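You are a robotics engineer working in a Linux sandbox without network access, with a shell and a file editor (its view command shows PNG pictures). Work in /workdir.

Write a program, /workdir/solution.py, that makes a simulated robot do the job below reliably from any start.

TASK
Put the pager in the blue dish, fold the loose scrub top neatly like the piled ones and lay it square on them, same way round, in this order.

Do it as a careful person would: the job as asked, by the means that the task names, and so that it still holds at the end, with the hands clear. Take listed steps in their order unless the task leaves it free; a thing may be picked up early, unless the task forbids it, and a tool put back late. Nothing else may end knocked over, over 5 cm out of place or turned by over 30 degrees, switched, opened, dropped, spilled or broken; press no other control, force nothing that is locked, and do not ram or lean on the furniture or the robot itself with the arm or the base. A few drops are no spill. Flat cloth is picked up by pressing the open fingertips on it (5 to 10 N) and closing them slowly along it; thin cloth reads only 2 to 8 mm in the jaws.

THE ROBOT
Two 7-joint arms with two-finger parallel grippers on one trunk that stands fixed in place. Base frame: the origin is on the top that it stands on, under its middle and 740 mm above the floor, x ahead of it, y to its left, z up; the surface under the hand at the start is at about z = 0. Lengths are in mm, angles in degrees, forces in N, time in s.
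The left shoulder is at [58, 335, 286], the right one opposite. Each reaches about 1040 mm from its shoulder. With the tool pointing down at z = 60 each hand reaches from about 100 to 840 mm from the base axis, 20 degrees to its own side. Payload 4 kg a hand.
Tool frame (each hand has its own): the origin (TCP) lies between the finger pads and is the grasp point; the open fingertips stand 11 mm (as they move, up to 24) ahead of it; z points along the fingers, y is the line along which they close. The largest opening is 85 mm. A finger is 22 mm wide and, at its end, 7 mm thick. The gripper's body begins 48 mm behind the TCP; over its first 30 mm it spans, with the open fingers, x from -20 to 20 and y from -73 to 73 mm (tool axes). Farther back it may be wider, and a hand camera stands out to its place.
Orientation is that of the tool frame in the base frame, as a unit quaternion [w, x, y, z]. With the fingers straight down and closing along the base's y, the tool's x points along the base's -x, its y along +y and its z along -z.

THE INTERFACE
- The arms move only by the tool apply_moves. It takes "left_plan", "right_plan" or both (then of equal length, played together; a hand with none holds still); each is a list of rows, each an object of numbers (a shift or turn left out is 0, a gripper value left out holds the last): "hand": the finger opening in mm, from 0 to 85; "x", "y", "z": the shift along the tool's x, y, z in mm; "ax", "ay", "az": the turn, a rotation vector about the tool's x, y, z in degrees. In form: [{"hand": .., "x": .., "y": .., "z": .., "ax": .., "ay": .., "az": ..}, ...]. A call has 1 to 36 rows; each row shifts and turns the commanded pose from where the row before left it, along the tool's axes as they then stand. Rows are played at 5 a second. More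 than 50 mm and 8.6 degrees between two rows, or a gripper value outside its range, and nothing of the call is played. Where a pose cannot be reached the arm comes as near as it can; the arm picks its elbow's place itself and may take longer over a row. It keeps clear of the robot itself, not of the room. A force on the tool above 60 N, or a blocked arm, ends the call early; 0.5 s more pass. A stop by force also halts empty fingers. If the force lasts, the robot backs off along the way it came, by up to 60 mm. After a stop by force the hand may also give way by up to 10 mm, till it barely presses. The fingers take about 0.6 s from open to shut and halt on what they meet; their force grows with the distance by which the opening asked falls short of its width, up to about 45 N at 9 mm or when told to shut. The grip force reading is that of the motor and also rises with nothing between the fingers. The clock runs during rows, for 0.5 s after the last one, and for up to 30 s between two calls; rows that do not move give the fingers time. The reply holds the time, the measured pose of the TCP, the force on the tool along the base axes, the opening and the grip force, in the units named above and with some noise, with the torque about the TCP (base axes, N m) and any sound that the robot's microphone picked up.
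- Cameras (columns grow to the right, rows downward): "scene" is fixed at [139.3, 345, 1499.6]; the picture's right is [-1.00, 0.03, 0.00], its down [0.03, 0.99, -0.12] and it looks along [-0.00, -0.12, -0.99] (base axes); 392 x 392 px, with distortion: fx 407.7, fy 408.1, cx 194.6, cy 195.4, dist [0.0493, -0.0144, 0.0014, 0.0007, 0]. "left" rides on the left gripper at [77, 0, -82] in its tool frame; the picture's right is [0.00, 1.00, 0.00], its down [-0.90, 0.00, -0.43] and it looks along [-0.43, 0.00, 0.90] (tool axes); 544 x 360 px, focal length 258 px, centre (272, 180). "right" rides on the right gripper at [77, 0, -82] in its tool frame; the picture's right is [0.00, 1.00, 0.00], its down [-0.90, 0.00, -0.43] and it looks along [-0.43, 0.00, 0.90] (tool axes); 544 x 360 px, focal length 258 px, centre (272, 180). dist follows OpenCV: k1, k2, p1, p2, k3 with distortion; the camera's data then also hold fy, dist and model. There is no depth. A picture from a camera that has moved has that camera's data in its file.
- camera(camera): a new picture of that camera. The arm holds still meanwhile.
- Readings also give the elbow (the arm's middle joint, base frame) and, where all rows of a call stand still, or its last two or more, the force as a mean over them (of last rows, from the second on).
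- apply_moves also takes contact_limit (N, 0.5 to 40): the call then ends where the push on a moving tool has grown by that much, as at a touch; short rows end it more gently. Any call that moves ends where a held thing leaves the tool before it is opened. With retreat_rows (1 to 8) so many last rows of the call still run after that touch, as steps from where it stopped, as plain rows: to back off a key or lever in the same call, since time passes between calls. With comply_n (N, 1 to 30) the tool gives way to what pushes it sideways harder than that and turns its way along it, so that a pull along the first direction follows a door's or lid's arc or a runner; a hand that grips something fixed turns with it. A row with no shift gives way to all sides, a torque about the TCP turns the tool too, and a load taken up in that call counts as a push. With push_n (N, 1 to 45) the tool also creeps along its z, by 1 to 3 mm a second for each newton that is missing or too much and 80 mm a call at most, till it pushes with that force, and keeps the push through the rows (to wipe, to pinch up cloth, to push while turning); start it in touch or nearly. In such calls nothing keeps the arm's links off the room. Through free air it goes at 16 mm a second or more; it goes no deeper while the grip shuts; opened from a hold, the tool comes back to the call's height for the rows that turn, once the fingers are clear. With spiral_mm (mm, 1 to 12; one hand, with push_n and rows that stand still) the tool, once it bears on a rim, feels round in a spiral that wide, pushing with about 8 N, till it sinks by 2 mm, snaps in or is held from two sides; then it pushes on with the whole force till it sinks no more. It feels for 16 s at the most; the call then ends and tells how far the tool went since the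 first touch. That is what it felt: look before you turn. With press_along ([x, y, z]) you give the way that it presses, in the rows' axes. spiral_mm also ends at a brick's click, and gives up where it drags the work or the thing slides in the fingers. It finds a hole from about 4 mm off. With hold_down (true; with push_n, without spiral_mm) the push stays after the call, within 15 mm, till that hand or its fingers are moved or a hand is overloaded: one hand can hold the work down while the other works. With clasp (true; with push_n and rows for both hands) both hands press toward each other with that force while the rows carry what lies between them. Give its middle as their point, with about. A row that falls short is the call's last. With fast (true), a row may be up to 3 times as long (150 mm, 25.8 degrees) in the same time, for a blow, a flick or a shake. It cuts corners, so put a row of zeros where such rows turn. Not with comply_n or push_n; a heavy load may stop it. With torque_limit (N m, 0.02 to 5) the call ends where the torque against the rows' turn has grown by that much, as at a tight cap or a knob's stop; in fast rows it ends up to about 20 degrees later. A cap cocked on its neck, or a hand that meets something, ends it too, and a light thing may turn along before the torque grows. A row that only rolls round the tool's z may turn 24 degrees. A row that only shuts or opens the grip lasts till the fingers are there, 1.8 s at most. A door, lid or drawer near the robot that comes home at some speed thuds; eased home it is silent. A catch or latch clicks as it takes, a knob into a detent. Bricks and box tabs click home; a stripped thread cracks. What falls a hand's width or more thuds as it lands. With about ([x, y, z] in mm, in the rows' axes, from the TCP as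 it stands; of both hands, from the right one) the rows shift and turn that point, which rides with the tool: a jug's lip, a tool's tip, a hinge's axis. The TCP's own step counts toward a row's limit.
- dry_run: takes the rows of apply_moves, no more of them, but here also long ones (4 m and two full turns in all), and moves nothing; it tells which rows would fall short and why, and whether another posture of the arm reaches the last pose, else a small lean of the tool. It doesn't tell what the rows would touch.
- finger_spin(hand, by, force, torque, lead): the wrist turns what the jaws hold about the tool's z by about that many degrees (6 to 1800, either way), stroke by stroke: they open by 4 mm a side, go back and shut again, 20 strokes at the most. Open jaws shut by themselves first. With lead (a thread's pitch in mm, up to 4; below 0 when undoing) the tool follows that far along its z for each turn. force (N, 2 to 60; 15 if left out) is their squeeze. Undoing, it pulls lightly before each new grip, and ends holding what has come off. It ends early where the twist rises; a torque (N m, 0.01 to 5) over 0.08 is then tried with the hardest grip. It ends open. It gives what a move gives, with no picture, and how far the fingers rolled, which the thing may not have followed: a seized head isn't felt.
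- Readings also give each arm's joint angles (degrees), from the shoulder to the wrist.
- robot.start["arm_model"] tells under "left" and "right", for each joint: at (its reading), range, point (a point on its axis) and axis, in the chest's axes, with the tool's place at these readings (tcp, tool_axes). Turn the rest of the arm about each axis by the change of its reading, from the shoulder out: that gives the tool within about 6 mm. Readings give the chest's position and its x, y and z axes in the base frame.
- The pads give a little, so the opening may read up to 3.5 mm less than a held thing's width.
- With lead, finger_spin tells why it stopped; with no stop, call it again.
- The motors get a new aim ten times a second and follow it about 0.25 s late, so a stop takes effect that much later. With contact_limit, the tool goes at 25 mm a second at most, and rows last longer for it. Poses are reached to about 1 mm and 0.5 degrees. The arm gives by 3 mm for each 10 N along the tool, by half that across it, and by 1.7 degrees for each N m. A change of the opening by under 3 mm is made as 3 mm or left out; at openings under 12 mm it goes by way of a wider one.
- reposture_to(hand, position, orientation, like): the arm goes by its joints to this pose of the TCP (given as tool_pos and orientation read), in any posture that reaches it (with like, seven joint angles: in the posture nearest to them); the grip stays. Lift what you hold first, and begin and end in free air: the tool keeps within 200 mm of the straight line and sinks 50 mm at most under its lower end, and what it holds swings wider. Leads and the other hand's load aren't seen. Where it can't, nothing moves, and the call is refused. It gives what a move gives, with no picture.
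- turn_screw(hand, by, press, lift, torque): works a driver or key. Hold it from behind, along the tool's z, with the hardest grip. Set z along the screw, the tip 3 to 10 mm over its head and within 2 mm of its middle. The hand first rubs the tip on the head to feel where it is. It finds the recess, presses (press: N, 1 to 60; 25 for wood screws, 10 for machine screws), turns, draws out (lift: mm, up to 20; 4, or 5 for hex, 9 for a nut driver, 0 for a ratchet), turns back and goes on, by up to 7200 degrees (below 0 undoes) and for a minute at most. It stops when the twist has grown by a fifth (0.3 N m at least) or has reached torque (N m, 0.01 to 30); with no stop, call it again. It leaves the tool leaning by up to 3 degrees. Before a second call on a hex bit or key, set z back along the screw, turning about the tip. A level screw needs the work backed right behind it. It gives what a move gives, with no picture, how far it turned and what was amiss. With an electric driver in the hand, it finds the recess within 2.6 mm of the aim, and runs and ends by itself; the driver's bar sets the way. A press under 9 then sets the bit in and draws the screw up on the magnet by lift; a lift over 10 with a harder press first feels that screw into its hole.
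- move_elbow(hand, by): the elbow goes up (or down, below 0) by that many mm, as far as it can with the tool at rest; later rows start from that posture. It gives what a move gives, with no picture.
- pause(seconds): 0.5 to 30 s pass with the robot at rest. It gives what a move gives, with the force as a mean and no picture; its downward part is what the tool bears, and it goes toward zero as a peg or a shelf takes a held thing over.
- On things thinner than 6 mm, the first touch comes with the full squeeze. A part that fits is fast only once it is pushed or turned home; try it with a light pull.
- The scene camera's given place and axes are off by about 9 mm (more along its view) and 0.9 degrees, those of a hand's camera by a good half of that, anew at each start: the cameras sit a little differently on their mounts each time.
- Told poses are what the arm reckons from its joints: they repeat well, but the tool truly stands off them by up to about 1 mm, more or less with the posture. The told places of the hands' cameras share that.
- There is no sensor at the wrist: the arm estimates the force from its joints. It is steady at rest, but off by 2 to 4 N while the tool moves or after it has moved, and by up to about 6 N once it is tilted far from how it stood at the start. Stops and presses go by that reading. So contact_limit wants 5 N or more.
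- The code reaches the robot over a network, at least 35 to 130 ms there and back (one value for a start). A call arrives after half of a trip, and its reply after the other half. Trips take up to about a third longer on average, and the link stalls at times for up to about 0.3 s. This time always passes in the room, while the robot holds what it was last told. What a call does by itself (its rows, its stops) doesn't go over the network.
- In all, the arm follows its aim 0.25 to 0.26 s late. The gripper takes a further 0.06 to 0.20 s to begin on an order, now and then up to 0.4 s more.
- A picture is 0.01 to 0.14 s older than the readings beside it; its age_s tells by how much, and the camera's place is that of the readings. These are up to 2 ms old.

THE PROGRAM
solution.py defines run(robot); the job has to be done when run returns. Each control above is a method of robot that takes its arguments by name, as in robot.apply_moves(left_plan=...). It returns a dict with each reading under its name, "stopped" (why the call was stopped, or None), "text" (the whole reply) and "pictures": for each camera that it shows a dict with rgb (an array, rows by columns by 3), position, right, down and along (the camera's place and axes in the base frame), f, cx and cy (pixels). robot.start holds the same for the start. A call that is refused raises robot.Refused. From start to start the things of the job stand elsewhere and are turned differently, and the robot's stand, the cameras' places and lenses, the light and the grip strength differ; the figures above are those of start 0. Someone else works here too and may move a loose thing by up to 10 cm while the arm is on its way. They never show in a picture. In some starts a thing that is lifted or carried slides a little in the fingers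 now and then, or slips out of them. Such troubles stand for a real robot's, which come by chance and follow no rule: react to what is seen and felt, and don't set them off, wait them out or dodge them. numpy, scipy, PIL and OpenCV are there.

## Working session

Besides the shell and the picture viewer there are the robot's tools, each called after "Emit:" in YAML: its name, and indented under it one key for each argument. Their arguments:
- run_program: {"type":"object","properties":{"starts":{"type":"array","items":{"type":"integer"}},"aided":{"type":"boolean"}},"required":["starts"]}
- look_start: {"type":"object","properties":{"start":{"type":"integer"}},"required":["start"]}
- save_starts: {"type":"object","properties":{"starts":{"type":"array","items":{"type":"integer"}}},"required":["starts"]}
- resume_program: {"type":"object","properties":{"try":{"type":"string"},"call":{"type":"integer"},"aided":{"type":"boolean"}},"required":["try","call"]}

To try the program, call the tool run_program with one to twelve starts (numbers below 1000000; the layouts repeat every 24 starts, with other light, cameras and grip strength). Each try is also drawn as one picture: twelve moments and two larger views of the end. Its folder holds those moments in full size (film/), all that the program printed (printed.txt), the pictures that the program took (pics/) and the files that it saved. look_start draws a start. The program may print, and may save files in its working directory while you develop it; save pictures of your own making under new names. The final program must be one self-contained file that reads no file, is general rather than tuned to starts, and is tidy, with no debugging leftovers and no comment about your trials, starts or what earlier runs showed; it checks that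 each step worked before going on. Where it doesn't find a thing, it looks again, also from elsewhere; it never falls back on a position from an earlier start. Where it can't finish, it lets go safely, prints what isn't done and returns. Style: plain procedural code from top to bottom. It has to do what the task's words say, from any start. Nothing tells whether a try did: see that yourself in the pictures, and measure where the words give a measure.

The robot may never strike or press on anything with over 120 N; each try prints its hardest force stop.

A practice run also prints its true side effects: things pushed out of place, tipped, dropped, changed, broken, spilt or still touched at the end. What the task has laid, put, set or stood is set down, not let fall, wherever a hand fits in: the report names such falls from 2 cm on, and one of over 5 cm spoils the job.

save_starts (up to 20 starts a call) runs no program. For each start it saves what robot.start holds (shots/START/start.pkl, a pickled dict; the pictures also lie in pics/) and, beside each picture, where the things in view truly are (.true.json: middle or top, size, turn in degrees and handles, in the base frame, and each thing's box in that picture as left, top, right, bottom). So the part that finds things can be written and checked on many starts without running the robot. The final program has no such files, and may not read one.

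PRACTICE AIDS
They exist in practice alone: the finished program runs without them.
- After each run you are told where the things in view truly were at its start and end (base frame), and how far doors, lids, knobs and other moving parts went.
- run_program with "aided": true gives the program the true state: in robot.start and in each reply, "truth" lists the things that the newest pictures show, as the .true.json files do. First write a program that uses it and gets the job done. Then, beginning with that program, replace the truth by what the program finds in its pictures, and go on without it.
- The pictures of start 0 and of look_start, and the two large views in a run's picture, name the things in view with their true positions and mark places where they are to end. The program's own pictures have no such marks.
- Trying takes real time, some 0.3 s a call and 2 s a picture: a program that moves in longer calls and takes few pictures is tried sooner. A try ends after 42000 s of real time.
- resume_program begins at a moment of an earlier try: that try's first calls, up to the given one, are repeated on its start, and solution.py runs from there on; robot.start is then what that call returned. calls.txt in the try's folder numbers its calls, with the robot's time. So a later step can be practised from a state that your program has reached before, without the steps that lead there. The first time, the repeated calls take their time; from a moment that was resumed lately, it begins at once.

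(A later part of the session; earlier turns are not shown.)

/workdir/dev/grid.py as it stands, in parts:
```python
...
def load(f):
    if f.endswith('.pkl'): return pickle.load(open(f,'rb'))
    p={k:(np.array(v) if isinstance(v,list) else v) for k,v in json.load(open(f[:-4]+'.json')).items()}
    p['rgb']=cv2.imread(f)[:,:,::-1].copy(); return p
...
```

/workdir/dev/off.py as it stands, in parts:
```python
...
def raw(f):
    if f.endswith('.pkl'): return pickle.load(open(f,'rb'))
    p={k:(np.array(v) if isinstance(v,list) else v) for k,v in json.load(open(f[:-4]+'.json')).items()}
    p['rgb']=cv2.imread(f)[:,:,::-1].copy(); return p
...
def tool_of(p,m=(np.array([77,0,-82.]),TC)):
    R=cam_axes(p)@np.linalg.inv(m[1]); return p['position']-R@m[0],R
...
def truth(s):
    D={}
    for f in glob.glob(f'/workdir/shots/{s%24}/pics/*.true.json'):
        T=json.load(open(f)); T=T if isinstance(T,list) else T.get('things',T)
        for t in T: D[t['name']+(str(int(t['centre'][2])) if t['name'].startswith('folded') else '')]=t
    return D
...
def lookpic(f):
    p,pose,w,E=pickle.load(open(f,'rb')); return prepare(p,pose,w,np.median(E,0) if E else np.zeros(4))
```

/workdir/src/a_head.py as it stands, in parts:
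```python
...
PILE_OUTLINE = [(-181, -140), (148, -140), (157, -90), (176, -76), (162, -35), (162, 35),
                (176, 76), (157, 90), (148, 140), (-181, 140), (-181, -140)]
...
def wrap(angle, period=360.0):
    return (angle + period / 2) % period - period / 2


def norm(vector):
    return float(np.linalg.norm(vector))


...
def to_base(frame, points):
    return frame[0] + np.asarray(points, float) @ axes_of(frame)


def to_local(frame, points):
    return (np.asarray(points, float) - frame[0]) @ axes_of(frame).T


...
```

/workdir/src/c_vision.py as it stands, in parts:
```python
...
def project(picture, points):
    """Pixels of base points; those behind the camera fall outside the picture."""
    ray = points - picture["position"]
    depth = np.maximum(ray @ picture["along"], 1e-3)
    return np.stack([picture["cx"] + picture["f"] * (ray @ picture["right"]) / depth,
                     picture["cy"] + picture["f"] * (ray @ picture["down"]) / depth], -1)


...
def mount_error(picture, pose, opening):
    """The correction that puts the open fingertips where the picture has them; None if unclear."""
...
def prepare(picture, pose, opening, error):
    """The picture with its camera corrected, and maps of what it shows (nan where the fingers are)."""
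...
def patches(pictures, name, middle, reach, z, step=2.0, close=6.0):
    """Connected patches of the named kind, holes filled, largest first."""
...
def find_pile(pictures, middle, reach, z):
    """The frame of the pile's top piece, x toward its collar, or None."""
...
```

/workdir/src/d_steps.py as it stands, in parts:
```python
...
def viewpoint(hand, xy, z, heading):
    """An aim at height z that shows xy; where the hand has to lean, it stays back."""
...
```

View /workdir/runs/058_start200/film.png

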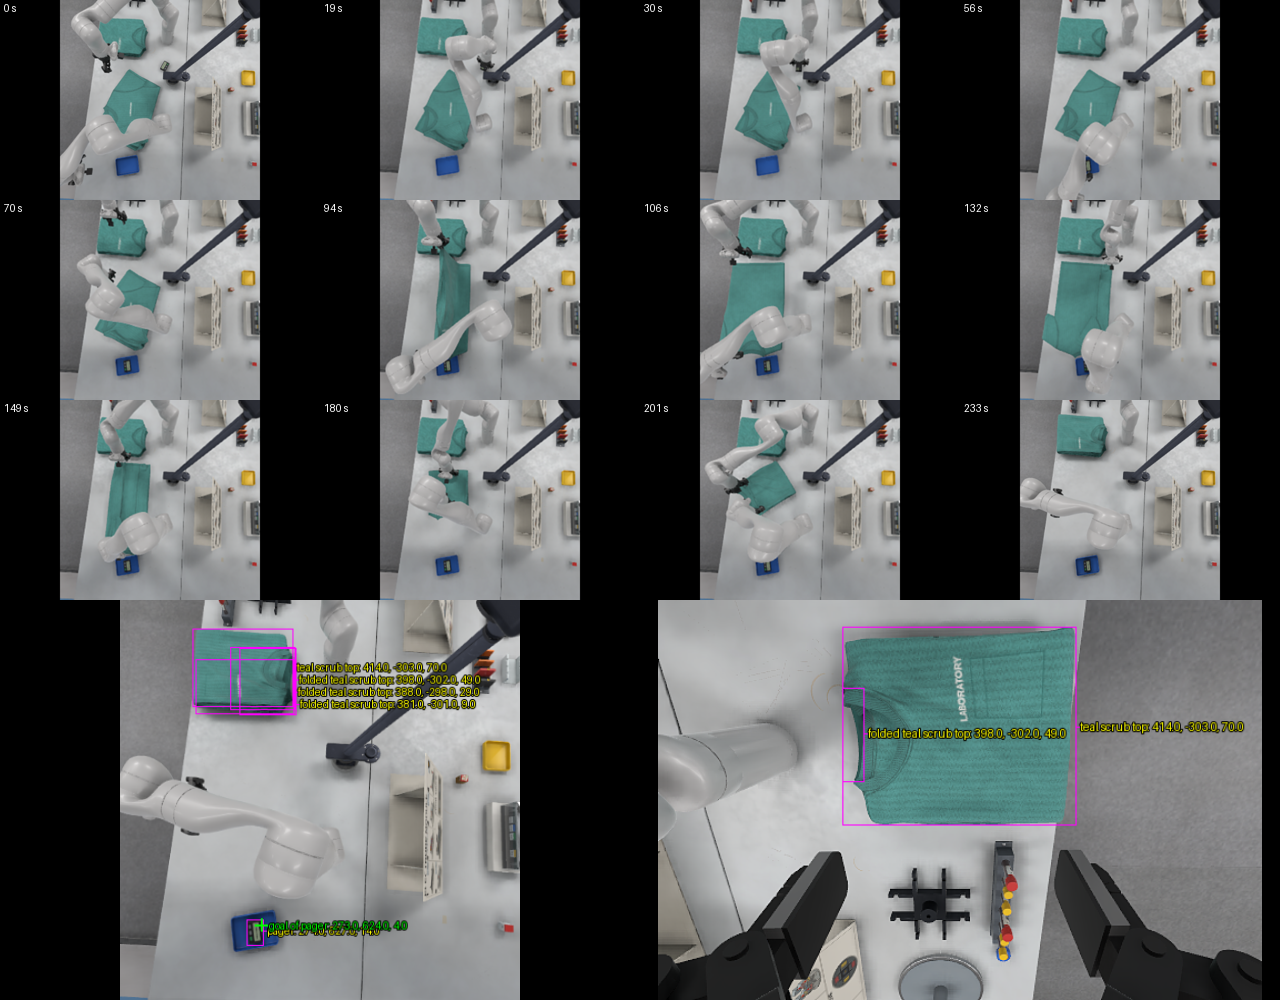

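View /workdir/runs/058_start201/film.png

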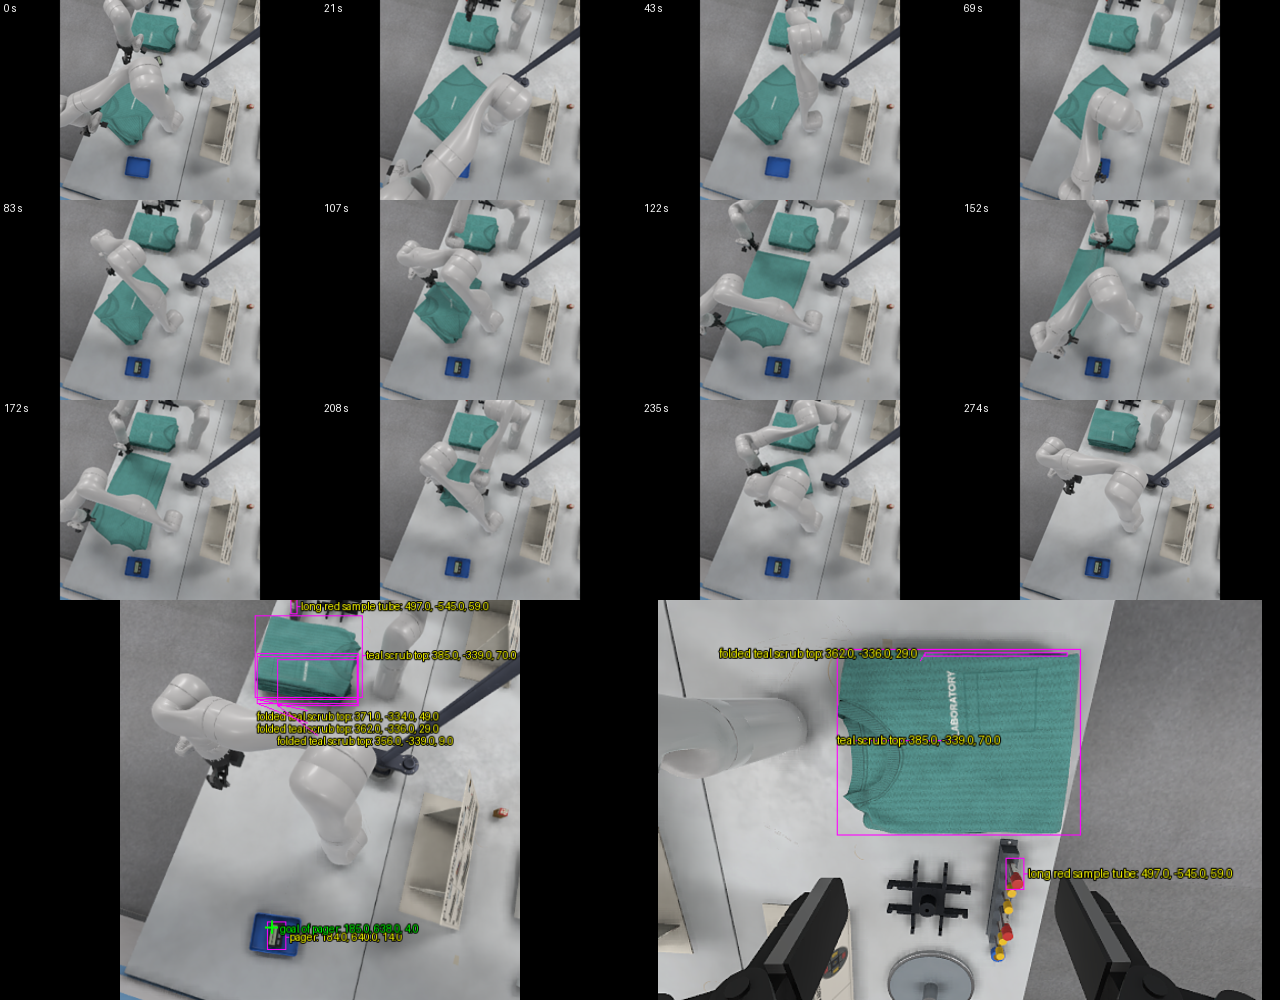

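```bash
cd /workdir; ls runs/058_start200 runs/058_start200/film; ls runs/058_start200/pics | tail -8; cat dev/endview.py; cat dev/off.py | head -40; cat dev/eh.sh; cat dev/height.py
```

```text
runs/058_start200:
calls.txt
film
film.png
pics
printed.txt
solution.py

runs/058_start200/film:
00_0s.png
01_19s.png
02_30s.png
03_56s.png
04_70s.png
05_94s.png
06_106s.png
07_132s.png
08_149s.png
09_180s.png
10_201s.png
11_233s.png
116_left.json
116_left.png
119_left.json
119_left.png
120_right.json
120_right.png
133_right.json
133_right.png
"""endview.py RUN.. -> dev/t.png: last look of each run in the pile's frame, with the pile's box"""
exec(open('/workdir/dev/off.py').read())
import re
ims=[]
for run in sys.argv[1:]:
    st=pickle.load(open(f'/workdir/runs/{run}/state9.pk','rb')); pile=st['pile']
    f=sorted(glob.glob(f'/workdir/runs/{run}/look*_9_*.pkl'))[int(os.environ.get('K',0))]; p=lookpic(f)
    res=float(os.environ.get('RES',.8))
    X,Y=np.meshgrid(np.arange(230,-230,-res),np.arange(185,-185,-res),indexing='ij')
    cells=to_base(pile,np.stack([X,Y],-1)); z=st['pile height']+12
    px=project(p,np.concatenate([cells,np.full(X.shape+(1,),float(z))],-1)).astype('f4')
    im=cv2.remap(p['rgb'],px[...,0],px[...,1],cv2.INTER_CUBIC).astype('f4'); im=np.clip(im*140/np.median(p['rgb'][...,1][p['cloth']>.5]),0,255).astype('u1')[...,::-1].copy()
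    pts=np.array([[(185-y)/res,(230-x)/res] for x,y in PILE_OUTLINE]).astype('i4'); cv2.polylines(im,[pts],False,(0,0,255),1)
    cv2.putText(im,run,(4,14),0,.5,(0,255,255),1); ims.append(im)
n=int(os.environ.get('C',3)); ims+=[ims[0]*0]*(-len(ims)%min(n,len(ims)))
cv2.imwrite('/workdir/dev/t.png',np.vstack([np.hstack(ims[i:i+n]) for i in range(0,len(ims),n)]))
"""offline helpers: load saved pictures through the program's own vision"""
import sys,json,glob,pickle,numpy as np,cv2,os
np.set_printoptions(precision=1,suppress=True,linewidth=200)
for f in sorted(glob.glob('/workdir/src/[a-z]_*.py')): exec(compile(open(f).read(),f,'exec'))
TC=np.array([[0,1,0],[-.9026,0,-.4305],[-.4305,0,.9026]]).T
def raw(f):
    if f.endswith('.pkl'): return pickle.load(open(f,'rb'))
    p={k:(np.array(v) if isinstance(v,list) else v) for k,v in json.load(open(f[:-4]+'.json')).items()}
    p['rgb']=cv2.imread(f)[:,:,::-1].copy(); return p
def cam_axes(p): return np.stack([p['right'],p['down'],p['along']],1)
def mount(start,hand):
    p=start['pictures'][hand]; q=start[hand+'_orientation']; R=Rotation.from_quat([*q[1:],q[0]]).as_matrix()
    return R.T@(p['position']-np.array(start[hand+'_tool_pos'])),R.T@cam_axes(p)
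def tool_of(p,m=(np.array([77,0,-82.]),TC)):
    R=cam_axes(p)@np.linalg.inv(m[1]); return p['position']-R@m[0],R
SURVEYS=[192,29,30,32,34,36,38,46,75,39,40,43]
def survey_pics(s,fix=True):
    out=[]
    for n in ('004_left','005_right'):
        p=raw(f'/workdir/runs/021_start{s}/pics/{n}.png'); pose=tool_of(p); p0=raw(f'/workdir/runs/021_start{s}/pics/000{n[3:]}.png'); e=mount_error(p0,tool_of(p0),85.2); e2=mount_error(p,pose,85.2)
        q=prepare(p,pose,85.2,e if fix else np.zeros(4)); q['e']=e; q['e2']=e2; q['pose']=pose; out.append(q)
    return out
def truth(s):
    D={}
    for f in glob.glob(f'/workdir/shots/{s%24}/pics/*.true.json'):
        T=json.load(open(f)); T=T if isinstance(T,list) else T.get('things',T)
        for t in T: D[t['name']+(str(int(t['centre'][2])) if t['name'].startswith('folded') else '')]=t
    return D
def dbg(*a): print(*map(fmt,a))
def lookpic(f):
    p,pose,w,E=pickle.load(open(f,'rb')); return prepare(p,pose,w,np.median(E,0) if E else np.zeros(4))
#!/bin/bash
# eh.sh RUN.. : end view + height map of each run -> dev/t.png
cd /workdir; python3 dev/height.py "$@"; C=9 RES=1.0 python3 dev/endview.py "$@"; python3 -c "
import cv2,numpy as np
cv2.imwrite('dev/t.png',np.hstack([cv2.imread('dev/t.png'),cv2.imread('dev/h.png')]))"
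"""height.py RUN.. -> dev/h.png : stereo height map (mm above the pile) from the last two step-9 looks"""
exec(open('/workdir/dev/off.py').read())
ims=[]
for run in sys.argv[1:]:
    st=pickle.load(open(f'/workdir/runs/{run}/state9.pk','rb')); pile=st['pile']; z0=st['pile height']
    P=[lookpic(f) for f in sorted(glob.glob(f'/workdir/runs/{run}/look*_9_*.pkl'))[-2:]]
    X,Y=np.meshgrid(np.arange(230,-230,-1.),np.arange(185,-185,-1.),indexing='ij'); cells=to_base(pile,np.stack([X,Y],-1))
    zs=np.arange(-12,70,1.5); S=[]; G=[]
    for z in zs:
        I=[]
        for p in P:
            px=project(p,np.concatenate([cells,np.full(X.shape+(1,),float(z+z0))],-1)).astype('f4')
            g=cv2.remap(np.log(p['rgb'].astype('f4').mean(2)+10),px[...,0],px[...,1],cv2.INTER_CUBIC); I.append(g-cv2.GaussianBlur(g,(0,0),5))
        G.append(cv2.remap(P[1]['rgb'],px[...,0],px[...,1],cv2.INTER_CUBIC))
        b=lambda a: cv2.GaussianBlur(a,(0,0),7)
        S.append(cv2.GaussianBlur(b(I[0]*I[1])/np.sqrt(b(I[0]**2)*b(I[1]**2)+1e-9),(0,0),2))
    S=np.array(S); k=S.argmax(0); H=zs[k]; ok=S.max(0)>.35
    ortho=np.take_along_axis(np.array(G),k[None,...,None],0)[0]
    inner=(abs(Y)<125)&(X>-165)&(X<130)&ok
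    print(run,'height pct 5/50/95/99',np.percentile(H[inner],[5,50,95,99]),'std %.1f'%H[inner].std())
    im=cv2.applyColorMap(np.clip(H*255/50,0,255).astype('u1'),cv2.COLORMAP_JET); im[~ok]=0
    pts=np.array([[185-y,230-x] for x,y in PILE_OUTLINE]).astype('i4'); cv2.polylines(im,[pts],False,(255,255,255),1)
    for h in range(0,51,10): cv2.putText(im,str(h),(4+h*5,452),0,.5,[int(c) for c in cv2.applyColorMap(np.array([[h*255//50]],'u1'),cv2.COLORMAP_JET)[0,0]],2)
    ims.append(im)
cv2.imwrite('/workdir/dev/h.png',np.hstack(ims))
```

```bash
cd /workdir && cat > dev/fin.py <<'EOF'
"""fin.py RUN:x,y,yaw .. -> dev/t.png: last picture of a final-build run in the TRUE frame of the pile's top piece.
The camera's error is taken out with the picture of the bare pile from the same viewpoint."""
exec(open('/workdir/dev/off.py').read())
ims=[]
for arg in sys.argv[1:]:
    run,t=arg.split(':'); x,y,yaw=map(float,t.split(','))
    F=sorted(glob.glob(f'/workdir/runs/{run}/pics/*_right.png')); R=[raw(f) for f in F]
    E=[e for e in (mount_error(p,tool_of(p),85.2) for p in R[1:5]) if e is not None]; e=np.median(E,0)
    prep=lambda p: prepare(p,tool_of(p),85.2,e)
    last=R[-1]; d=[norm(p['position']-last['position'])+300*norm(p['right']-last['right']) for p in R[:-1]]
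    near=[i for i in range(len(d)) if d[i]<40]
    true=(np.array([x,y]),yaw+90)
    seen=None
    for i in near[::-1]:
        seen=find_pile([prep(R[i])],true[0],420,49)
        if seen is not None: break
    off=to_local(true,seen[0]); 
    if abs(wrap(seen[1]-true[1]))>90: true=(true[0],true[1]+180); off=-off
    frame=(to_base(seen,(-2.5,0)),true[1])          # box middle of the outline
    p=prep(last); z=float(os.environ.get('Z',68)); res=1.0
    X,Y=np.meshgrid(np.arange(230,-230,-res),np.arange(185,-185,-res),indexing='ij')
    cells=to_base(frame,np.stack([X,Y],-1))
    px=project(p,np.concatenate([cells,np.full(X.shape+(1,),z)],-1)).astype('f4')
    im=cv2.remap(p['rgb'],px[...,0],px[...,1],cv2.INTER_CUBIC).astype('f4'); im=np.clip(im*140/np.median(p['rgb'][...,1][p['cloth']>.5]),0,255).astype('u1')[...,::-1].copy()
    def box(pic,z):
        b=to_local(frame,patches([pic],'cloth',frame[0],400,z,1.0)[0]['border'])
        side=lambda s,a,c:np.median(b[(s*b[:,1]>100)&(b[:,0]>a)&(b[:,0]<c),1])
        return f"x {b[:,0].min():.0f}..{b[:,0].max():.0f} y {b[:,1].min():.0f}..{b[:,1].max():.0f} | fold {np.median(b[(b[:,0]<-140)&(abs(b[:,1])<110),0]):.0f} left {side(1,-160,-100):.0f}/{side(1,60,120):.0f} right {side(-1,-160,-100):.0f}/{side(-1,60,120):.0f} | L {np.ptp(b[:,0]):.0f} W {np.ptp(b[:,1]):.0f}"
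    print(run,'seen-true',off,'%.1f'%wrap(seen[1]-true[1])); print('   pile',box(prep(R[i]),49)); print('   end ',box(p,z))
    pts=np.array([[(185-b)/res,(230-a-2.5)/res] for a,b in PILE_OUTLINE]).astype('i4'); cv2.polylines(im,[pts],False,(0,0,255),1)
    cv2.putText(im,run,(4,14),0,.5,(0,255,255),1); ims.append(im)
cv2.imwrite('/workdir/dev/t.png',cv2.resize(np.hstack(ims),None,fx=1.4 if len(ims)<3 else 1,fy=1.4 if len(ims)<3 else 1,interpolation=cv2.INTER_CUBIC))
EOF
python3 dev/fin.py 058_start200:398,-302,90 058_start201:371,-334,95; cat runs/058_start201/calls.txt | cut -c1-110 | head -50
```

```text
058_start200 seen-true [ 0.3 -6.1] 0.7
   pile x -178..178 y -140..141 | fold -177 left 135/141 right -140/-138 | L 356 W 281
   end  x -185..171 y -155..146 | fold -178 left 142/144 right -150/-140 | L 356 W 301
058_start201 seen-true [ 1.9 -3. ] 0.3
   pile x -179..177 y -140..142 | fold -177 left 136/141 right -139/-139 | L 356 W 282
   end  x -184..186 y -142..148 | fold -182 left 147/147 right -136/-141 | L 370 W 290
1 5.6 s apply_moves
2 5.7 s camera
3 5.8 s camera
4 10.1 s apply_moves
5 10.2 s camera
6 10.3 s camera
7 14.5 s apply_moves
8 20.5 s reposture_to
9 20.6 s camera
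10 20.8 s camera
11 24.5 s apply_moves
12 29.9 s reposture_to
13 34.9 s apply_moves
14 43.3 s reposture_to
15 43.4 s camera
16 44.8 s apply_moves
17 46.5 s apply_moves
18 48.2 s apply_moves
19 56.0 s apply_moves
20 57.6 s apply_moves
21 57.7 s camera
22 58.8 s apply_moves
23 60.8 s apply_moves
24 62.0 s apply_moves
25 63.2 s apply_moves
26 64.2 s apply_moves
27 64.3 s camera
28 65.5 s apply_moves
29 65.6 s camera
30 68.8 s apply_moves
31 68.9 s camera
32 71.0 s apply_moves
33 75.4 s apply_moves
34 76.8 s apply_moves
35 83.1 s apply_moves
36 83.2 s camera
37 85.1 s apply_moves
38 92.9 s apply_moves
39 95.7 s apply_moves
40 98.1 s apply_moves
41 98.2 s camera
42 100.1 s apply_moves
43 107.5 s apply_moves
44 115.4 s apply_moves
45 119.2 s apply_moves
46 120.5 s apply_moves
47 122.4 s apply_moves
48 124.2 s apply_moves
49 126.8 s apply_moves
50 126.8 s camera
```

View /workdir/dev/t.png

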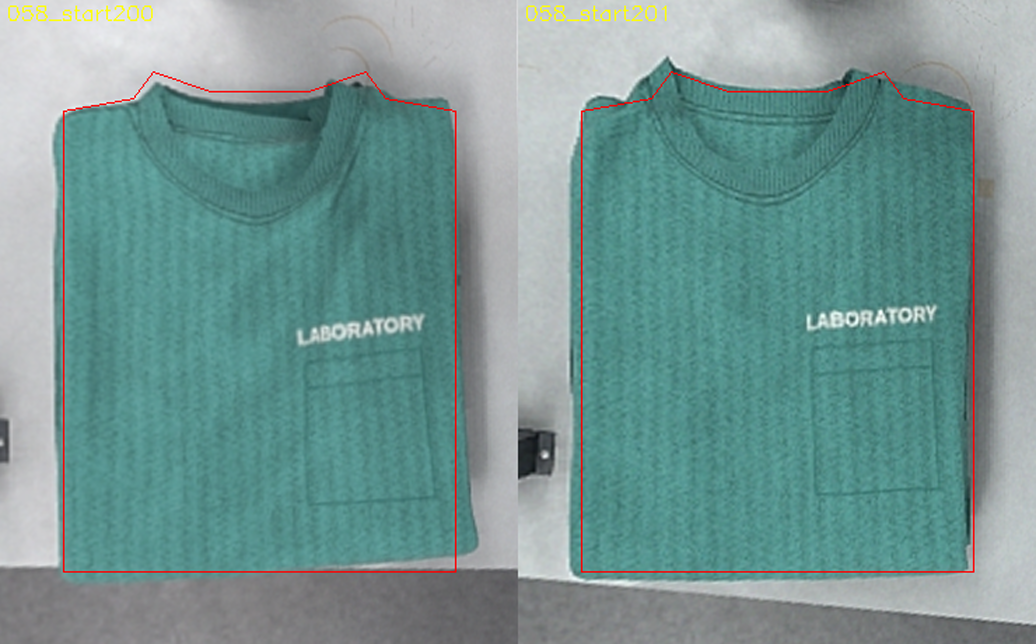

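Emit:
run_program:
  starts: [202,203]
  aided: false

```text
start 202: the program ran to its end; ended at 238 s after 97 calls; force stops 0; side effects: none; picture: runs/059_start202/film.png
truly, at the start (base frame, mm): pager middle [166.0, -141.0, 10.0], turned 131.0 degrees; dish top [308.0, 608.0, 4.0], turned 52.0 degrees; teal scrub top middle [313.0, 275.0, 7.0], its own corners (two of the hem, then the upper outer ends) [[568.0, 400.0, 2.0], [346.0, -44.0, 2.0], [363.0, -33.0, 5.0], [267.0, 338.0, 9.0]], the middle of its top edge [500.0, 326.0, 6.0], 49% lying open; blue dish middle [308.0, 608.0, 13.0], turned 52.0 degrees; folded teal scrub top middle [380.0, -315.0, 49.0], turned 84.0 degrees; folded teal scrub top middle [371.0, -303.0, 29.0], turned 85.0 degrees; folded teal scrub top middle [365.0, -306.0, 9.0], turned 82.0 degrees
truly, at the end (base frame, mm): pager middle [309.0, 606.0, 14.0], turned -128.0 degrees; teal scrub top middle [402.0, -319.0, 71.0], its own corners (two of the hem, then the upper outer ends) [[270.0, -368.0, 69.0], [259.0, -232.0, 69.0], [361.0, -338.0, 64.0], [291.0, -412.0, 74.0]], the middle of its top edge [231.0, -293.0, 61.0], 30% lying open; folded teal scrub top middle [380.0, -315.0, 49.0], turned 84.0 degrees
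The pager is in the dish and the folded top lies on the pile.

start 203: the program ran to its end; ended at 262 s after 103 calls; force stops 0; side effects: none; picture: runs/059_start203/film.png
truly, at the start (base frame, mm): pager middle [99.0, -69.0, 10.0], turned 67.0 degrees; dish top [200.0, 590.0, 4.0], turned 89.0 degrees; teal scrub top middle [314.0, 270.0, 7.0], its own corners (two of the hem, then the upper outer ends) [[571.0, 393.0, 2.0], [345.0, -49.0, 2.0], [362.0, -39.0, 5.0], [268.0, 334.0, 9.0]], the middle of its top edge [502.0, 320.0, 6.0], 49% lying open; blue dish middle [200.0, 590.0, 13.0], turned 89.0 degrees; folded teal scrub top middle [367.0, -340.0, 49.0], turned 96.0 degrees; folded teal scrub top middle [358.0, -342.0, 29.0], turned 98.0 degrees; folded teal scrub top middle [353.0, -348.0, 9.0], turned 95.0 degrees
truly, at the end (base frame, mm): pager middle [202.0, 596.0, 14.0], turned -91.0 degrees; dish top [200.0, 591.0, 4.0], turned 89.0 degrees; teal scrub top middle [396.0, -345.0, 72.0], its own corners (two of the hem, then the upper outer ends) [[290.0, -462.0, 72.0], [238.0, -258.0, 63.0], [358.0, -385.0, 77.0], [299.0, -439.0, 76.0]], the middle of its top edge [218.0, -359.0, 61.0], 29% lying open; folded teal scrub top middle [367.0, -340.0, 49.0], turned 96.0 degrees; folded teal scrub top middle [358.0, -342.0, 29.0], turned 98.0 degrees; folded teal scrub top middle [353.0, -348.0, 9.0], turned 95.0 degrees; long red sample tube middle [497.0, -545.0, 59.0], turned 90.0 degrees
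The pager is in the dish and the folded top lies on the pile.
```

```bash
cd /workdir; python3 dev/fin.py 059_start202:380,-315,84 059_start203:367,-340,96
```

```text
059_start202 seen-true [ 3.8 -2.4] 0.2
   pile x -178..177 y -140..141 | fold -177 left 136/140 right -138/-139 | L 355 W 281
   end  x -190..173 y -156..154 | fold -189 left 150/153 right -153/-147 | L 363 W 309
059_start203 seen-true [1.2 0.8] 0.9
   pile x -179..178 y -141..143 | fold -178 left 135/142 right -140/-139 | L 357 W 284
   end  x -198..174 y -147..149 | fold -194 left 145/147 right -143/-139 | L 372 W 295
```

View /workdir/dev/t.png

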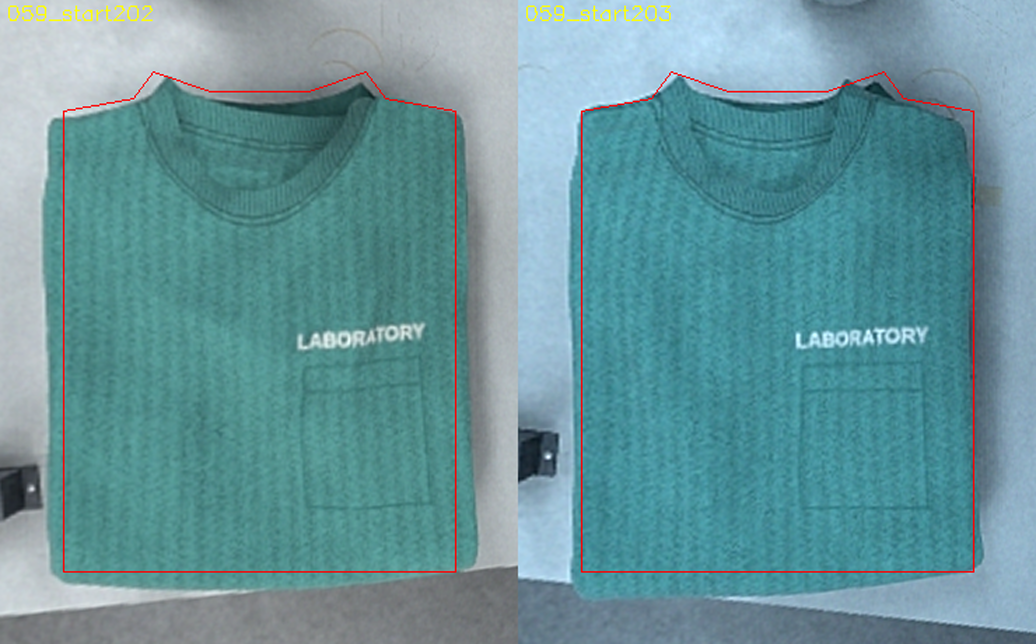

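```bash
cd /workdir && python3 - <<'EOF'
exec(open('dev/off.py').read())
for s in (0,8,10,11,15,16):
    T=truth(s)
    for k,v in T.items():
        if k.startswith('folded'): print(s,k,{a:b for a,b in v.items() if a not in('name','box')})
print({a:b for a,b in truth(0)['teal scrub top'].items()})
EOF
grep -h -A3 "truth\|true" runs/056_start29/log.txt | head -20; cat src/z_debug.py | head -70
```

```text
0 folded teal scrub top49 {'centre': [349.0, -310.0, 49.0], 'size': [286.0, 372.0, 20.0], 'yaw': 95.0, 'tilt': 0, 'foot_top_z': [39.0, 59.0]}
0 folded teal scrub top29 {'centre': [340.0, -312.0, 29.0], 'size': [286.0, 372.0, 20.0], 'yaw': 96.0, 'tilt': 0, 'foot_top_z': [16.0, 41.0]}
0 folded teal scrub top9 {'centre': [334.0, -316.0, 9.0], 'size': [286.0, 372.0, 20.0], 'yaw': 93.0, 'tilt': 0, 'foot_top_z': [-4.0, 22.0]}
15 folded teal scrub top49 {'centre': [725.0, -490.0, 49.0], 'size': [286.0, 372.0, 20.0], 'yaw': 149.0, 'tilt': 0, 'foot_top_z': [39.0, 59.0]}
15 folded teal scrub top29 {'centre': [715.0, -492.0, 29.0], 'size': [286.0, 372.0, 20.0], 'yaw': 150.0, 'tilt': 0, 'foot_top_z': [16.0, 41.0]}
15 folded teal scrub top9 {'centre': [719.0, -503.0, 9.0], 'size': [286.0, 372.0, 20.0], 'yaw': 147.0, 'tilt': 0, 'foot_top_z': [-4.0, 22.0]}
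16 folded teal scrub top49 {'centre': [765.0, -453.0, 49.0], 'size': [286.0, 372.0, 20.0], 'yaw': 144.0, 'tilt': 0, 'foot_top_z': [39.0, 59.0]}
{'name': 'teal scrub top', 'centre': [327.0, 241.0, 7.0], 'corners': [[579.0, 374.0, 2.0], [238.0, 491.0, 24.0], [125.0, 44.0, 10.0], [368.0, -84.0, 3.0]], 'top_z': 48.0, 'own_corners': [[579.0, 374.0, 2.0], [370.0, -76.0, 2.0], [387.0, -66.0, 5.0], [279.0, 303.0, 9.0]], 'lies_open': 0.49, 'neck': [513.0, 298.0, 6.0], 'box': [0, 0, 162, 202]}


# dev only
import os, pickle, time
np.set_printoptions(precision=1, suppress=True, linewidth=200)
RESUME = None  #RESUME
STOP = 99
D = {"t0": time.time(), "n": 0, "truth": None}
def fmt(a):
    if isinstance(a, (float, np.floating)): return '%.4g' % a
    if isinstance(a, dict): return '{' + ', '.join(f'{k}: {fmt(v)}' for k, v in a.items()) + '}'
    if isinstance(a, (list, tuple)): return '(' + ' '.join(map(fmt, a)) + ')'
    return str(a)
def dbg(*a):
    with open('log.txt', 'a') as f: print(*map(fmt, a), file=f)
def dbg_status(tag):
    r = state["reply"]
    dbg(' ', tag, 't=%.0f/%.0f' % (r['time_s'], time.time() - D['t0']), r['stopped'] and 'STOP' or '', *[f"|{h[0]} {[round(v) for v in r[h+'_tool_pos']]} w{r[h+'_width']} F{[round(v) for v in r[h+'_contact_force']]} j3={round(r[h+'_joint angles'][2])}" for h in HANDS])
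def dbg_call(paths, first, options):
    if state["reply"]["stopped"]: dbg('   STOPPED', state["reply"]["stopped"][:90])
    for h, p in paths.items():
        t = p[min(len(p), first + 36) - 1]; pos, R = pose_of(h)
        e = norm(pos - pose_at(t)[0]); a = np.degrees(Rotation.from_matrix(R.T @ orientation(t[3], t[4:])).magnitude())
        if (e > 6.5 or a > 2.5) and not options: dbg('   SHORT', h, round(e, 1), round(a, 1), t.round(), reading(h, 'joint angles'))
def dbg_truth():
    for t in D["truth"] or []:
        if t['name'] == 'teal scrub top' and t['centre'] != D.get('last'):
            f = lambda a: [int(v) for v in a]; c = t['own_corners']; D['last'] = t['centre']
            dbg('   TRUE H-', f(c[0]), 'H+', f(c[1]), 'T+', f(c[2]), 'T-', f(c[3]), 'neck', f(t['neck']), 'top', t['top_z'])
            if D['step'] >= 8:
                fr = state['packet'] if t['centre'][2] < 40 else state['pile']
                if D['step'] == 9 or t['centre'][2] < 40: dbg('   CORNERS', [tuple(f(to_local(fr, q[:2]))) + (int(q[2]),) for q in t['corners']], 'neck', f(to_local(fr, t['neck'][:2])), 'H', [f(to_local(fr, q[:2])) for q in c[:2]], t['lies_open'])
def dbg_look(hand, picture):
    dbg_truth()
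    pickle.dump((picture, pose_of(hand), reading(hand, 'width'), state["mount errors"][hand]), open('look%02d_%d_%s.pkl' % (D['n'], D['step'], hand[0]), 'wb')); D['n'] += 1
def dbg_peek():
    for hand in HANDS:
        p = state["robot"].camera(camera=hand)["pictures"][hand]; dbg_truth()
        cv2.imwrite('peek%02d_%d_%s.png' % (D['n'], D['step'], hand[0]), p['rgb'][:, :, ::-1]); D['n'] += 1
class Spy:
    def __init__(s, robot): s.robot = robot; s.Refused = robot.Refused; s.calls = 0
    def __getattr__(s, name):
        def call(**k):
            s.calls += 1; r = getattr(s.robot, name)(**k)
            if name == 'camera': D["truth"] = r.get('truth')
            return r
        return call
def dbg_begin(robot):
    state["robot"] = Spy(robot)
    if not RESUME or robot.start.get('time_s', 9) < 1: return 0
    state.update(pickle.load(open(f'/workdir/runs/{RESUME[0]}/state{RESUME[1]}.pk', 'rb')))
    state["reply"] = robot.start if 'left_tool_pos' in robot.start else robot.pause(seconds=0.5)
    return RESUME[1]
def dbg_step(index, first):
    if index < first or index > STOP: return True
    D['step'] = index
    pickle.dump({k: v for k, v in state.items() if k not in ('robot', 'reply')}, open(f'state{index}.pk', 'wb'))
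    dbg('==', index, STEPS[index][0], 'calls', state["robot"].calls, 't=%.0f/%.0f' % (state["reply"]['time_s'], time.time() - D['t0']))
def dbg_extra():
    pile = state["pile"]
    for x in (-65, 65):
        hover({"right": (to_base(pile, (x - 10, -50 if state['side'] < 0 else -10)), 320, pile[1] - 90)}); look("right")
def dbg_packet(): pass
```

```bash
cd /workdir && for r in 056_start29 046_start82 056_start51 057_start64; do echo $r; grep -E "CORNERS|^strip|packet L|^packet|^pile|^near .*fold|inside|lettering|^neck" runs/$r/log.txt | cut -c1-220; done; cat dev/endstat.py
```

```text
056_start29
pile [ 381.4 -334.2] 176.2
neck [396.9 541.8] 0.3
neck [311.1 540.4] 1.9
near [-658.5  154.5] far [-676.5 -226.5] fold [-100.   148.5] sleeve [ -65.  -259.4] reach 274.4 travels {left: 223.7, right: 120}
neck [324.6 543.1] 0.3
strip ([-665.   156.5] [-676.5 -128.5]) ([-150.   148.5] [-150.  -137.5]) ([ -40.  -136.5] [ -70.  -137.5] [-100.  -137.5] [-130.  -138.5])
   CORNERS ((166 -126 5) (162 164 10) (-166 158 24) (-179 -123 22)) neck (176 9) H ((111 -60) (117 82)) 0.31
pile [ 383.5 -333.2] 176.3
pile [ 381.8 -333.4] 176.6
  packet L 375 W 286 289 [[   3.5  148.5]
packet ([462.9 173.7] 37.12) length 359 near [[   2.5  153.5]
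inside 28
   CORNERS ((91 -115 32) (97 140 21) (-166 158 24) (-179 -123 22)) neck (100 7) H ((78 -59) (82 85)) 0.24
   CORNERS ((-173 -151 67) (157 -127 70) (141 146 65) (-186 138 78)) neck (164 11) H ((114 77) (121 -62)) 0.3
lettering [6.3 9. ] 6.284 overhang [ 3.2 10. ]
046_start82
pile [ 376.8 -313.9] 174.2
neck [386.5 552. ] 3.4
neck [298.2 549.5] 2.2
near [-653.5  156.5] far [-665.5 -226.5] fold [-100.   153.5] sleeve [ -69.5 -271.4] reach 286.4 travels {left: 250.7, right: 124}
neck [296.8 551.7] -3.5
strip ([-659.5  141.5] [-670.5 -131.5]) ([-150.   136.5] [-150.  -141.5]) ([ -40.  -139.5] [ -70.  -140.5] [-100.  -141.5] [-130.  -142.5])
   CORNERS ((148 -148 7) (158 144 9) (-181 143 20) (-192 -125 19)) neck (167 -2) H ((100 -64) (105 70)) 0.31
pile [ 384.6 -308. ] 174
pile [ 376. -314.] 174.3
  packet L 377 W 282 283 [[   0.5  150.5]
packet ([472.4 172.6] 32.12) length 357.8 near [[   4.5  159.5]
inside 25.63
   CORNERS ((77 -135 27) (92 132 13) (-179 146 20) (-194 -123 19)) neck (99 2) H ((68 -64) (78 65)) 0.24
   CORNERS ((-186 -124 66) (146 -128 69) (134 149 63) (-186 151 78)) neck (149 1) H ((110 70) (97 -55)) 0.28
lettering [-6.  15.3] 2.425 overhang [ 4.7 21.3]
056_start51
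pile [ 768.4 -477.7] 231.3
neck [373.2 131.9] -0.1
neck [349.3 145.1] 0.6
near [-657.5  158.5] far [-673.5 -223.5] fold [-100.   151.5] sleeve [ -86.5 -285. ] reach 300 travels {left: 278, right: 122}
neck [373.1 140.3] -2.3
strip ([-659.5  167.5] [-671.5 -109.5]) ([-150.   151.5] [-150.  -134.5]) ([ -40.  -138.5] [ -70.  -136.5] [-100.  -135.5] [-130.  -134.5])
   CORNERS ((-161 -134 17) (182 -141 14) (177 140 10) (-157 137 22)) neck (191 3) H ((114 50) (100 -63)) 0.3
pile [ 774.8 -486. ] 231.2
pile [ 769.4 -477.8] 231
  packet L 376 W 284 280 [[   1.5  146.5]
packet ([ 407.5 -265.9] -141.7) length 354.6 near [[  -4.5  146.5]
inside 26
   CORNERS ((-162 -132 18) (119 -122 14) (111 138 7) (-156 141 23)) neck (132 12) H ((94 53) (73 -59)) 0.25
   CORNERS ((-176 136 74) (-169 -151 65) (143 -143 58) (143 123 60)) neck (161 1) H ((81 45) (85 -64)) 0.29
lettering [23.5  7.1] 13.52 overhang [ 3.7 13. ]
057_start64
neck [374.7 155.1] -1.7
strip ([-665.5  161.5] [-673.5 -121.5]) ([-150.   149.5] [-150.  -140.5]) ([ -40.  -141.5] [ -70.  -140.5] [-100.  -141.5] [-130.  -140.5])
   CORNERS ((-152 -157 13) (192 -147 10) (174 126 2) (-156 126 21)) neck (183 0) H ((120 51) (117 -61)) 0.3
pile [ 770.6 -454.7] 234.4
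pile [ 756.7 -453.9] 234.3
  packet L 378 W 287 285 [[  -7.5  141.5]
packet ([ 397.3 -229.2] -138.6) length 354.7 near [[  -1.5  141.5]
inside 26
   CORNERS ((-153 -154 18) (118 -132 9) (103 125 1) (-158 131 22)) neck (140 0) H ((94 49) (86 -58)) 0.24
   CORNERS ((-168 143 91) (-167 -144 73) (157 -139 59) (163 111 64)) neck (149 4) H ((88 54) (91 -52)) 0.29
lettering [46.3  4.4] 7.722 overhang [ 4.4 23.9]
"""endstat.py RUN.. : edges of the laid top in the pile's frame, and the packet's before"""
exec(open('/workdir/dev/off.py').read())
def dbg(*a): pass
for run in sys.argv[1:]:
    try:
        st=pickle.load(open(f'/workdir/runs/{run}/state9.pk','rb')); pile=st['pile']
        p=lookpic(sorted(glob.glob(f'/workdir/runs/{run}/look*_9_*.pkl'))[-1]); z=st['pile height']+14
    except Exception as e: print(run,'-'); continue
    e=lambda fr,pt,fa,z,pic: (lambda r: np.full(2,np.nan) if r is None else r)(edge_point([pic],fr,np.array(pt,float),fa,30,z))
    sides=[[e(pile,(x,s*141),s*90,z,p)[1] for x in (-140,0,110)] for s in (1,-1)]
    fold=[e(pile,(-184,y),180,z,p)[0] for y in (105,0,-105)]; sh=[e(pile,(154,y),0,z-6,p)[0] for y in (115,0,-115)]
    mid=np.mean(sides,0); w=lettering([p],pile[0],200,z+8)
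    out=f'{run:13s} mid y {mid.round()} turn {np.degrees((mid[2]-mid[0])/250):4.1f} W {(np.array(sides[0])-sides[1]).round()} fold {np.round(fold)} neck {np.round(sh)} text {wrap(w[1]-pile[1]-90,180) if w else 0:4.1f}'
    fs=sorted(glob.glob(f'/workdir/runs/{run}/look*_8_l.pkl'))
    if fs and os.path.exists(f'/workdir/runs/{run}/state8.pk'):
        q=lookpic(fs[0]); r=find_packet([q],pickle.load(open(f'/workdir/runs/{run}/state8.pk','rb'))['packet'])
        if r: out+=f' | packet fold {np.round([e(r[0],(-r[1],y),180,12,q)[0] for y in (-105,0,105)])} sh {np.round([e(r[0],(0,y),0,4,q)[0] for y in (-115,115)])}'
    print(out)
```

```bash
cd /workdir && cat > /tmp/cal.py <<'EOF'
exec(open('/workdir/dev/off.py').read())
import re
def dbg(*a): pass
for run in ('056_start29','046_start82','056_start51','057_start64'):
    st=pickle.load(open(f'/workdir/runs/{run}/state9.pk','rb')); pile=st['pile']
    p=lookpic(sorted(glob.glob(f'/workdir/runs/{run}/look*_9_*.pkl'))[0])
    b=to_local(pile,patches([p],'cloth',pile[0],400,68,1.0)[0]['border'])
    side=lambda s,a,c:np.median(b[(s*b[:,1]>100)&(b[:,0]>a)&(b[:,0]<c),1])
    print(run,st['pile height'],f"x {b[:,0].min():.0f}..{b[:,0].max():.0f} y {b[:,1].min():.0f}..{b[:,1].max():.0f} | fold {np.median(b[(b[:,0]<-140)&(abs(b[:,1])<110),0]):.0f} left {side(1,-160,-100):.0f}/{side(1,60,120):.0f} right {side(-1,-160,-100):.0f}/{side(-1,60,120):.0f} | L {np.ptp(b[:,0]):.0f} W {np.ptp(b[:,1]):.0f}")
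    print('    ',[l for l in open(f'/workdir/runs/{run}/log.txt') if 'CORNERS' in l][-1].strip())
EOF
python3 /tmp/cal.py
```

```text
056_start29 58.25297103523381 x -189..178 y -151..152 | fold -185 left 148/148 right -146/-141 | L 367 W 303
     CORNERS ((-173 -151 67) (157 -127 70) (141 146 65) (-186 138 78)) neck (164 11) H ((114 77) (121 -62)) 0.3
046_start82 56.468967959567124 x -189..171 y -134..163 | fold -187 left 162/156 right -132/-133 | L 360 W 296
     CORNERS ((-186 -124 66) (146 -128 69) (134 149 63) (-186 151 78)) neck (149 1) H ((110 70) (97 -55)) 0.28
056_start51 57.394850578759744 x -189..177 y -154..147 | fold -187 left 146/131 right -153/-149 | L 365 W 301
     CORNERS ((-176 136 74) (-169 -151 65) (143 -143 58) (143 123 60)) neck (161 1) H ((81 45) (85 -64)) 0.29
057_start64 57.55151239413247 x -177..189 y -152..167 | fold -176 left 165/144 right -150/-149 | L 367 W 319
     CORNERS ((-168 143 91) (-167 -144 73) (157 -139 59) (163 111 64)) neck (149 4) H ((88 54) (91 -52)) 0.29
```

Emit:
run_program:
  starts: [207,211]
  aided: false

```text
start 207: the program ran to its end; ended at 265 s after 101 calls; force stops 0; side effects: none; picture: runs/060_start207/film.png
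truly, at the start (base frame, mm): pager middle [455.0, -462.0, 10.0], turned -171.0 degrees; dish top [127.0, 195.0, 4.0], turned 138.0 degrees; teal scrub top middle [319.0, -69.0, 7.0], its own corners (two of the hem, then the upper outer ends) [[405.0, 202.0, 2.0], [573.0, -264.0, 2.0], [578.0, -245.0, 5.0], [242.0, -59.0, 9.0]], the middle of its top edge [412.0, 102.0, 6.0], 49% lying open; folded teal scrub top middle [725.0, -490.0, 49.0], turned 149.0 degrees; folded teal scrub top middle [715.0, -492.0, 29.0], turned 150.0 degrees; folded teal scrub top middle [719.0, -503.0, 9.0], turned 147.0 degrees; blue dish middle [127.0, 195.0, 13.0], turned 138.0 degrees
truly, at the end (base frame, mm): pager middle [126.0, 195.0, 14.0], turned 138.0 degrees; teal scrub top middle [726.0, -477.0, 72.0], its own corners (two of the hem, then the upper outer ends) [[724.0, -589.0, 68.0], [631.0, -545.0, 86.0], [736.0, -548.0, 86.0], [748.0, -489.0, 70.0]], the middle of its top edge [660.0, -618.0, 60.0], 28% lying open; folded teal scrub top middle [725.0, -490.0, 49.0], turned 149.0 degrees; folded teal scrub top middle [715.0, -492.0, 29.0], turned 150.0 degrees; blue dish middle [127.0, 195.0, 13.0], turned 138.0 degrees; folded teal scrub top middle [719.0, -503.0, 9.0], turned 147.0 degrees
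The pager is in the dish and the folded top lies on the pile.

start 211: the program ran to its end; ended at 182 s after 72 calls; force stops 0; side effects: none; picture: runs/060_start211/film.png
truly, at the start (base frame, mm): pager middle [428.0, -456.0, 10.0], turned 155.0 degrees; dish top [46.0, 163.0, 4.0], turned 144.0 degrees; teal scrub top middle [305.0, -89.0, 7.0], its own corners (two of the hem, then the upper outer ends) [[371.0, 188.0, 2.0], [572.0, -265.0, 2.0], [575.0, -246.0, 5.0], [227.0, -84.0, 9.0]], the middle of its top edge [385.0, 88.0, 6.0], 49% lying open; folded teal scrub top middle [751.0, -487.0, 49.0], turned 151.0 degrees; folded teal scrub top middle [740.0, -487.0, 29.0], turned 152.0 degrees; folded teal scrub top middle [744.0, -497.0, 9.0], turned 149.0 degrees
truly, at the end (base frame, mm): pager middle [49.0, 160.0, 14.0], turned -38.0 degrees; dish top [46.0, 164.0, 4.0], turned 144.0 degrees; teal scrub top middle [297.0, -107.0, 7.0], its own corners (two of the hem, then the upper outer ends) [[344.0, -474.0, 22.0], [210.0, -453.0, 13.0], [350.0, 81.0, 6.0], [380.0, 91.0, 10.0]], the middle of its top edge [306.0, 179.0, 2.0], 54% lying open; blue dish middle [46.0, 164.0, 13.0], turned 144.0 degrees
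Stopped: stopped in row 4 (right hand): the held thing left the tool; the commanded pose is now the measured one. Not done: folding it across, turning the packet, laying it on the pile, checking that it lies square.
```

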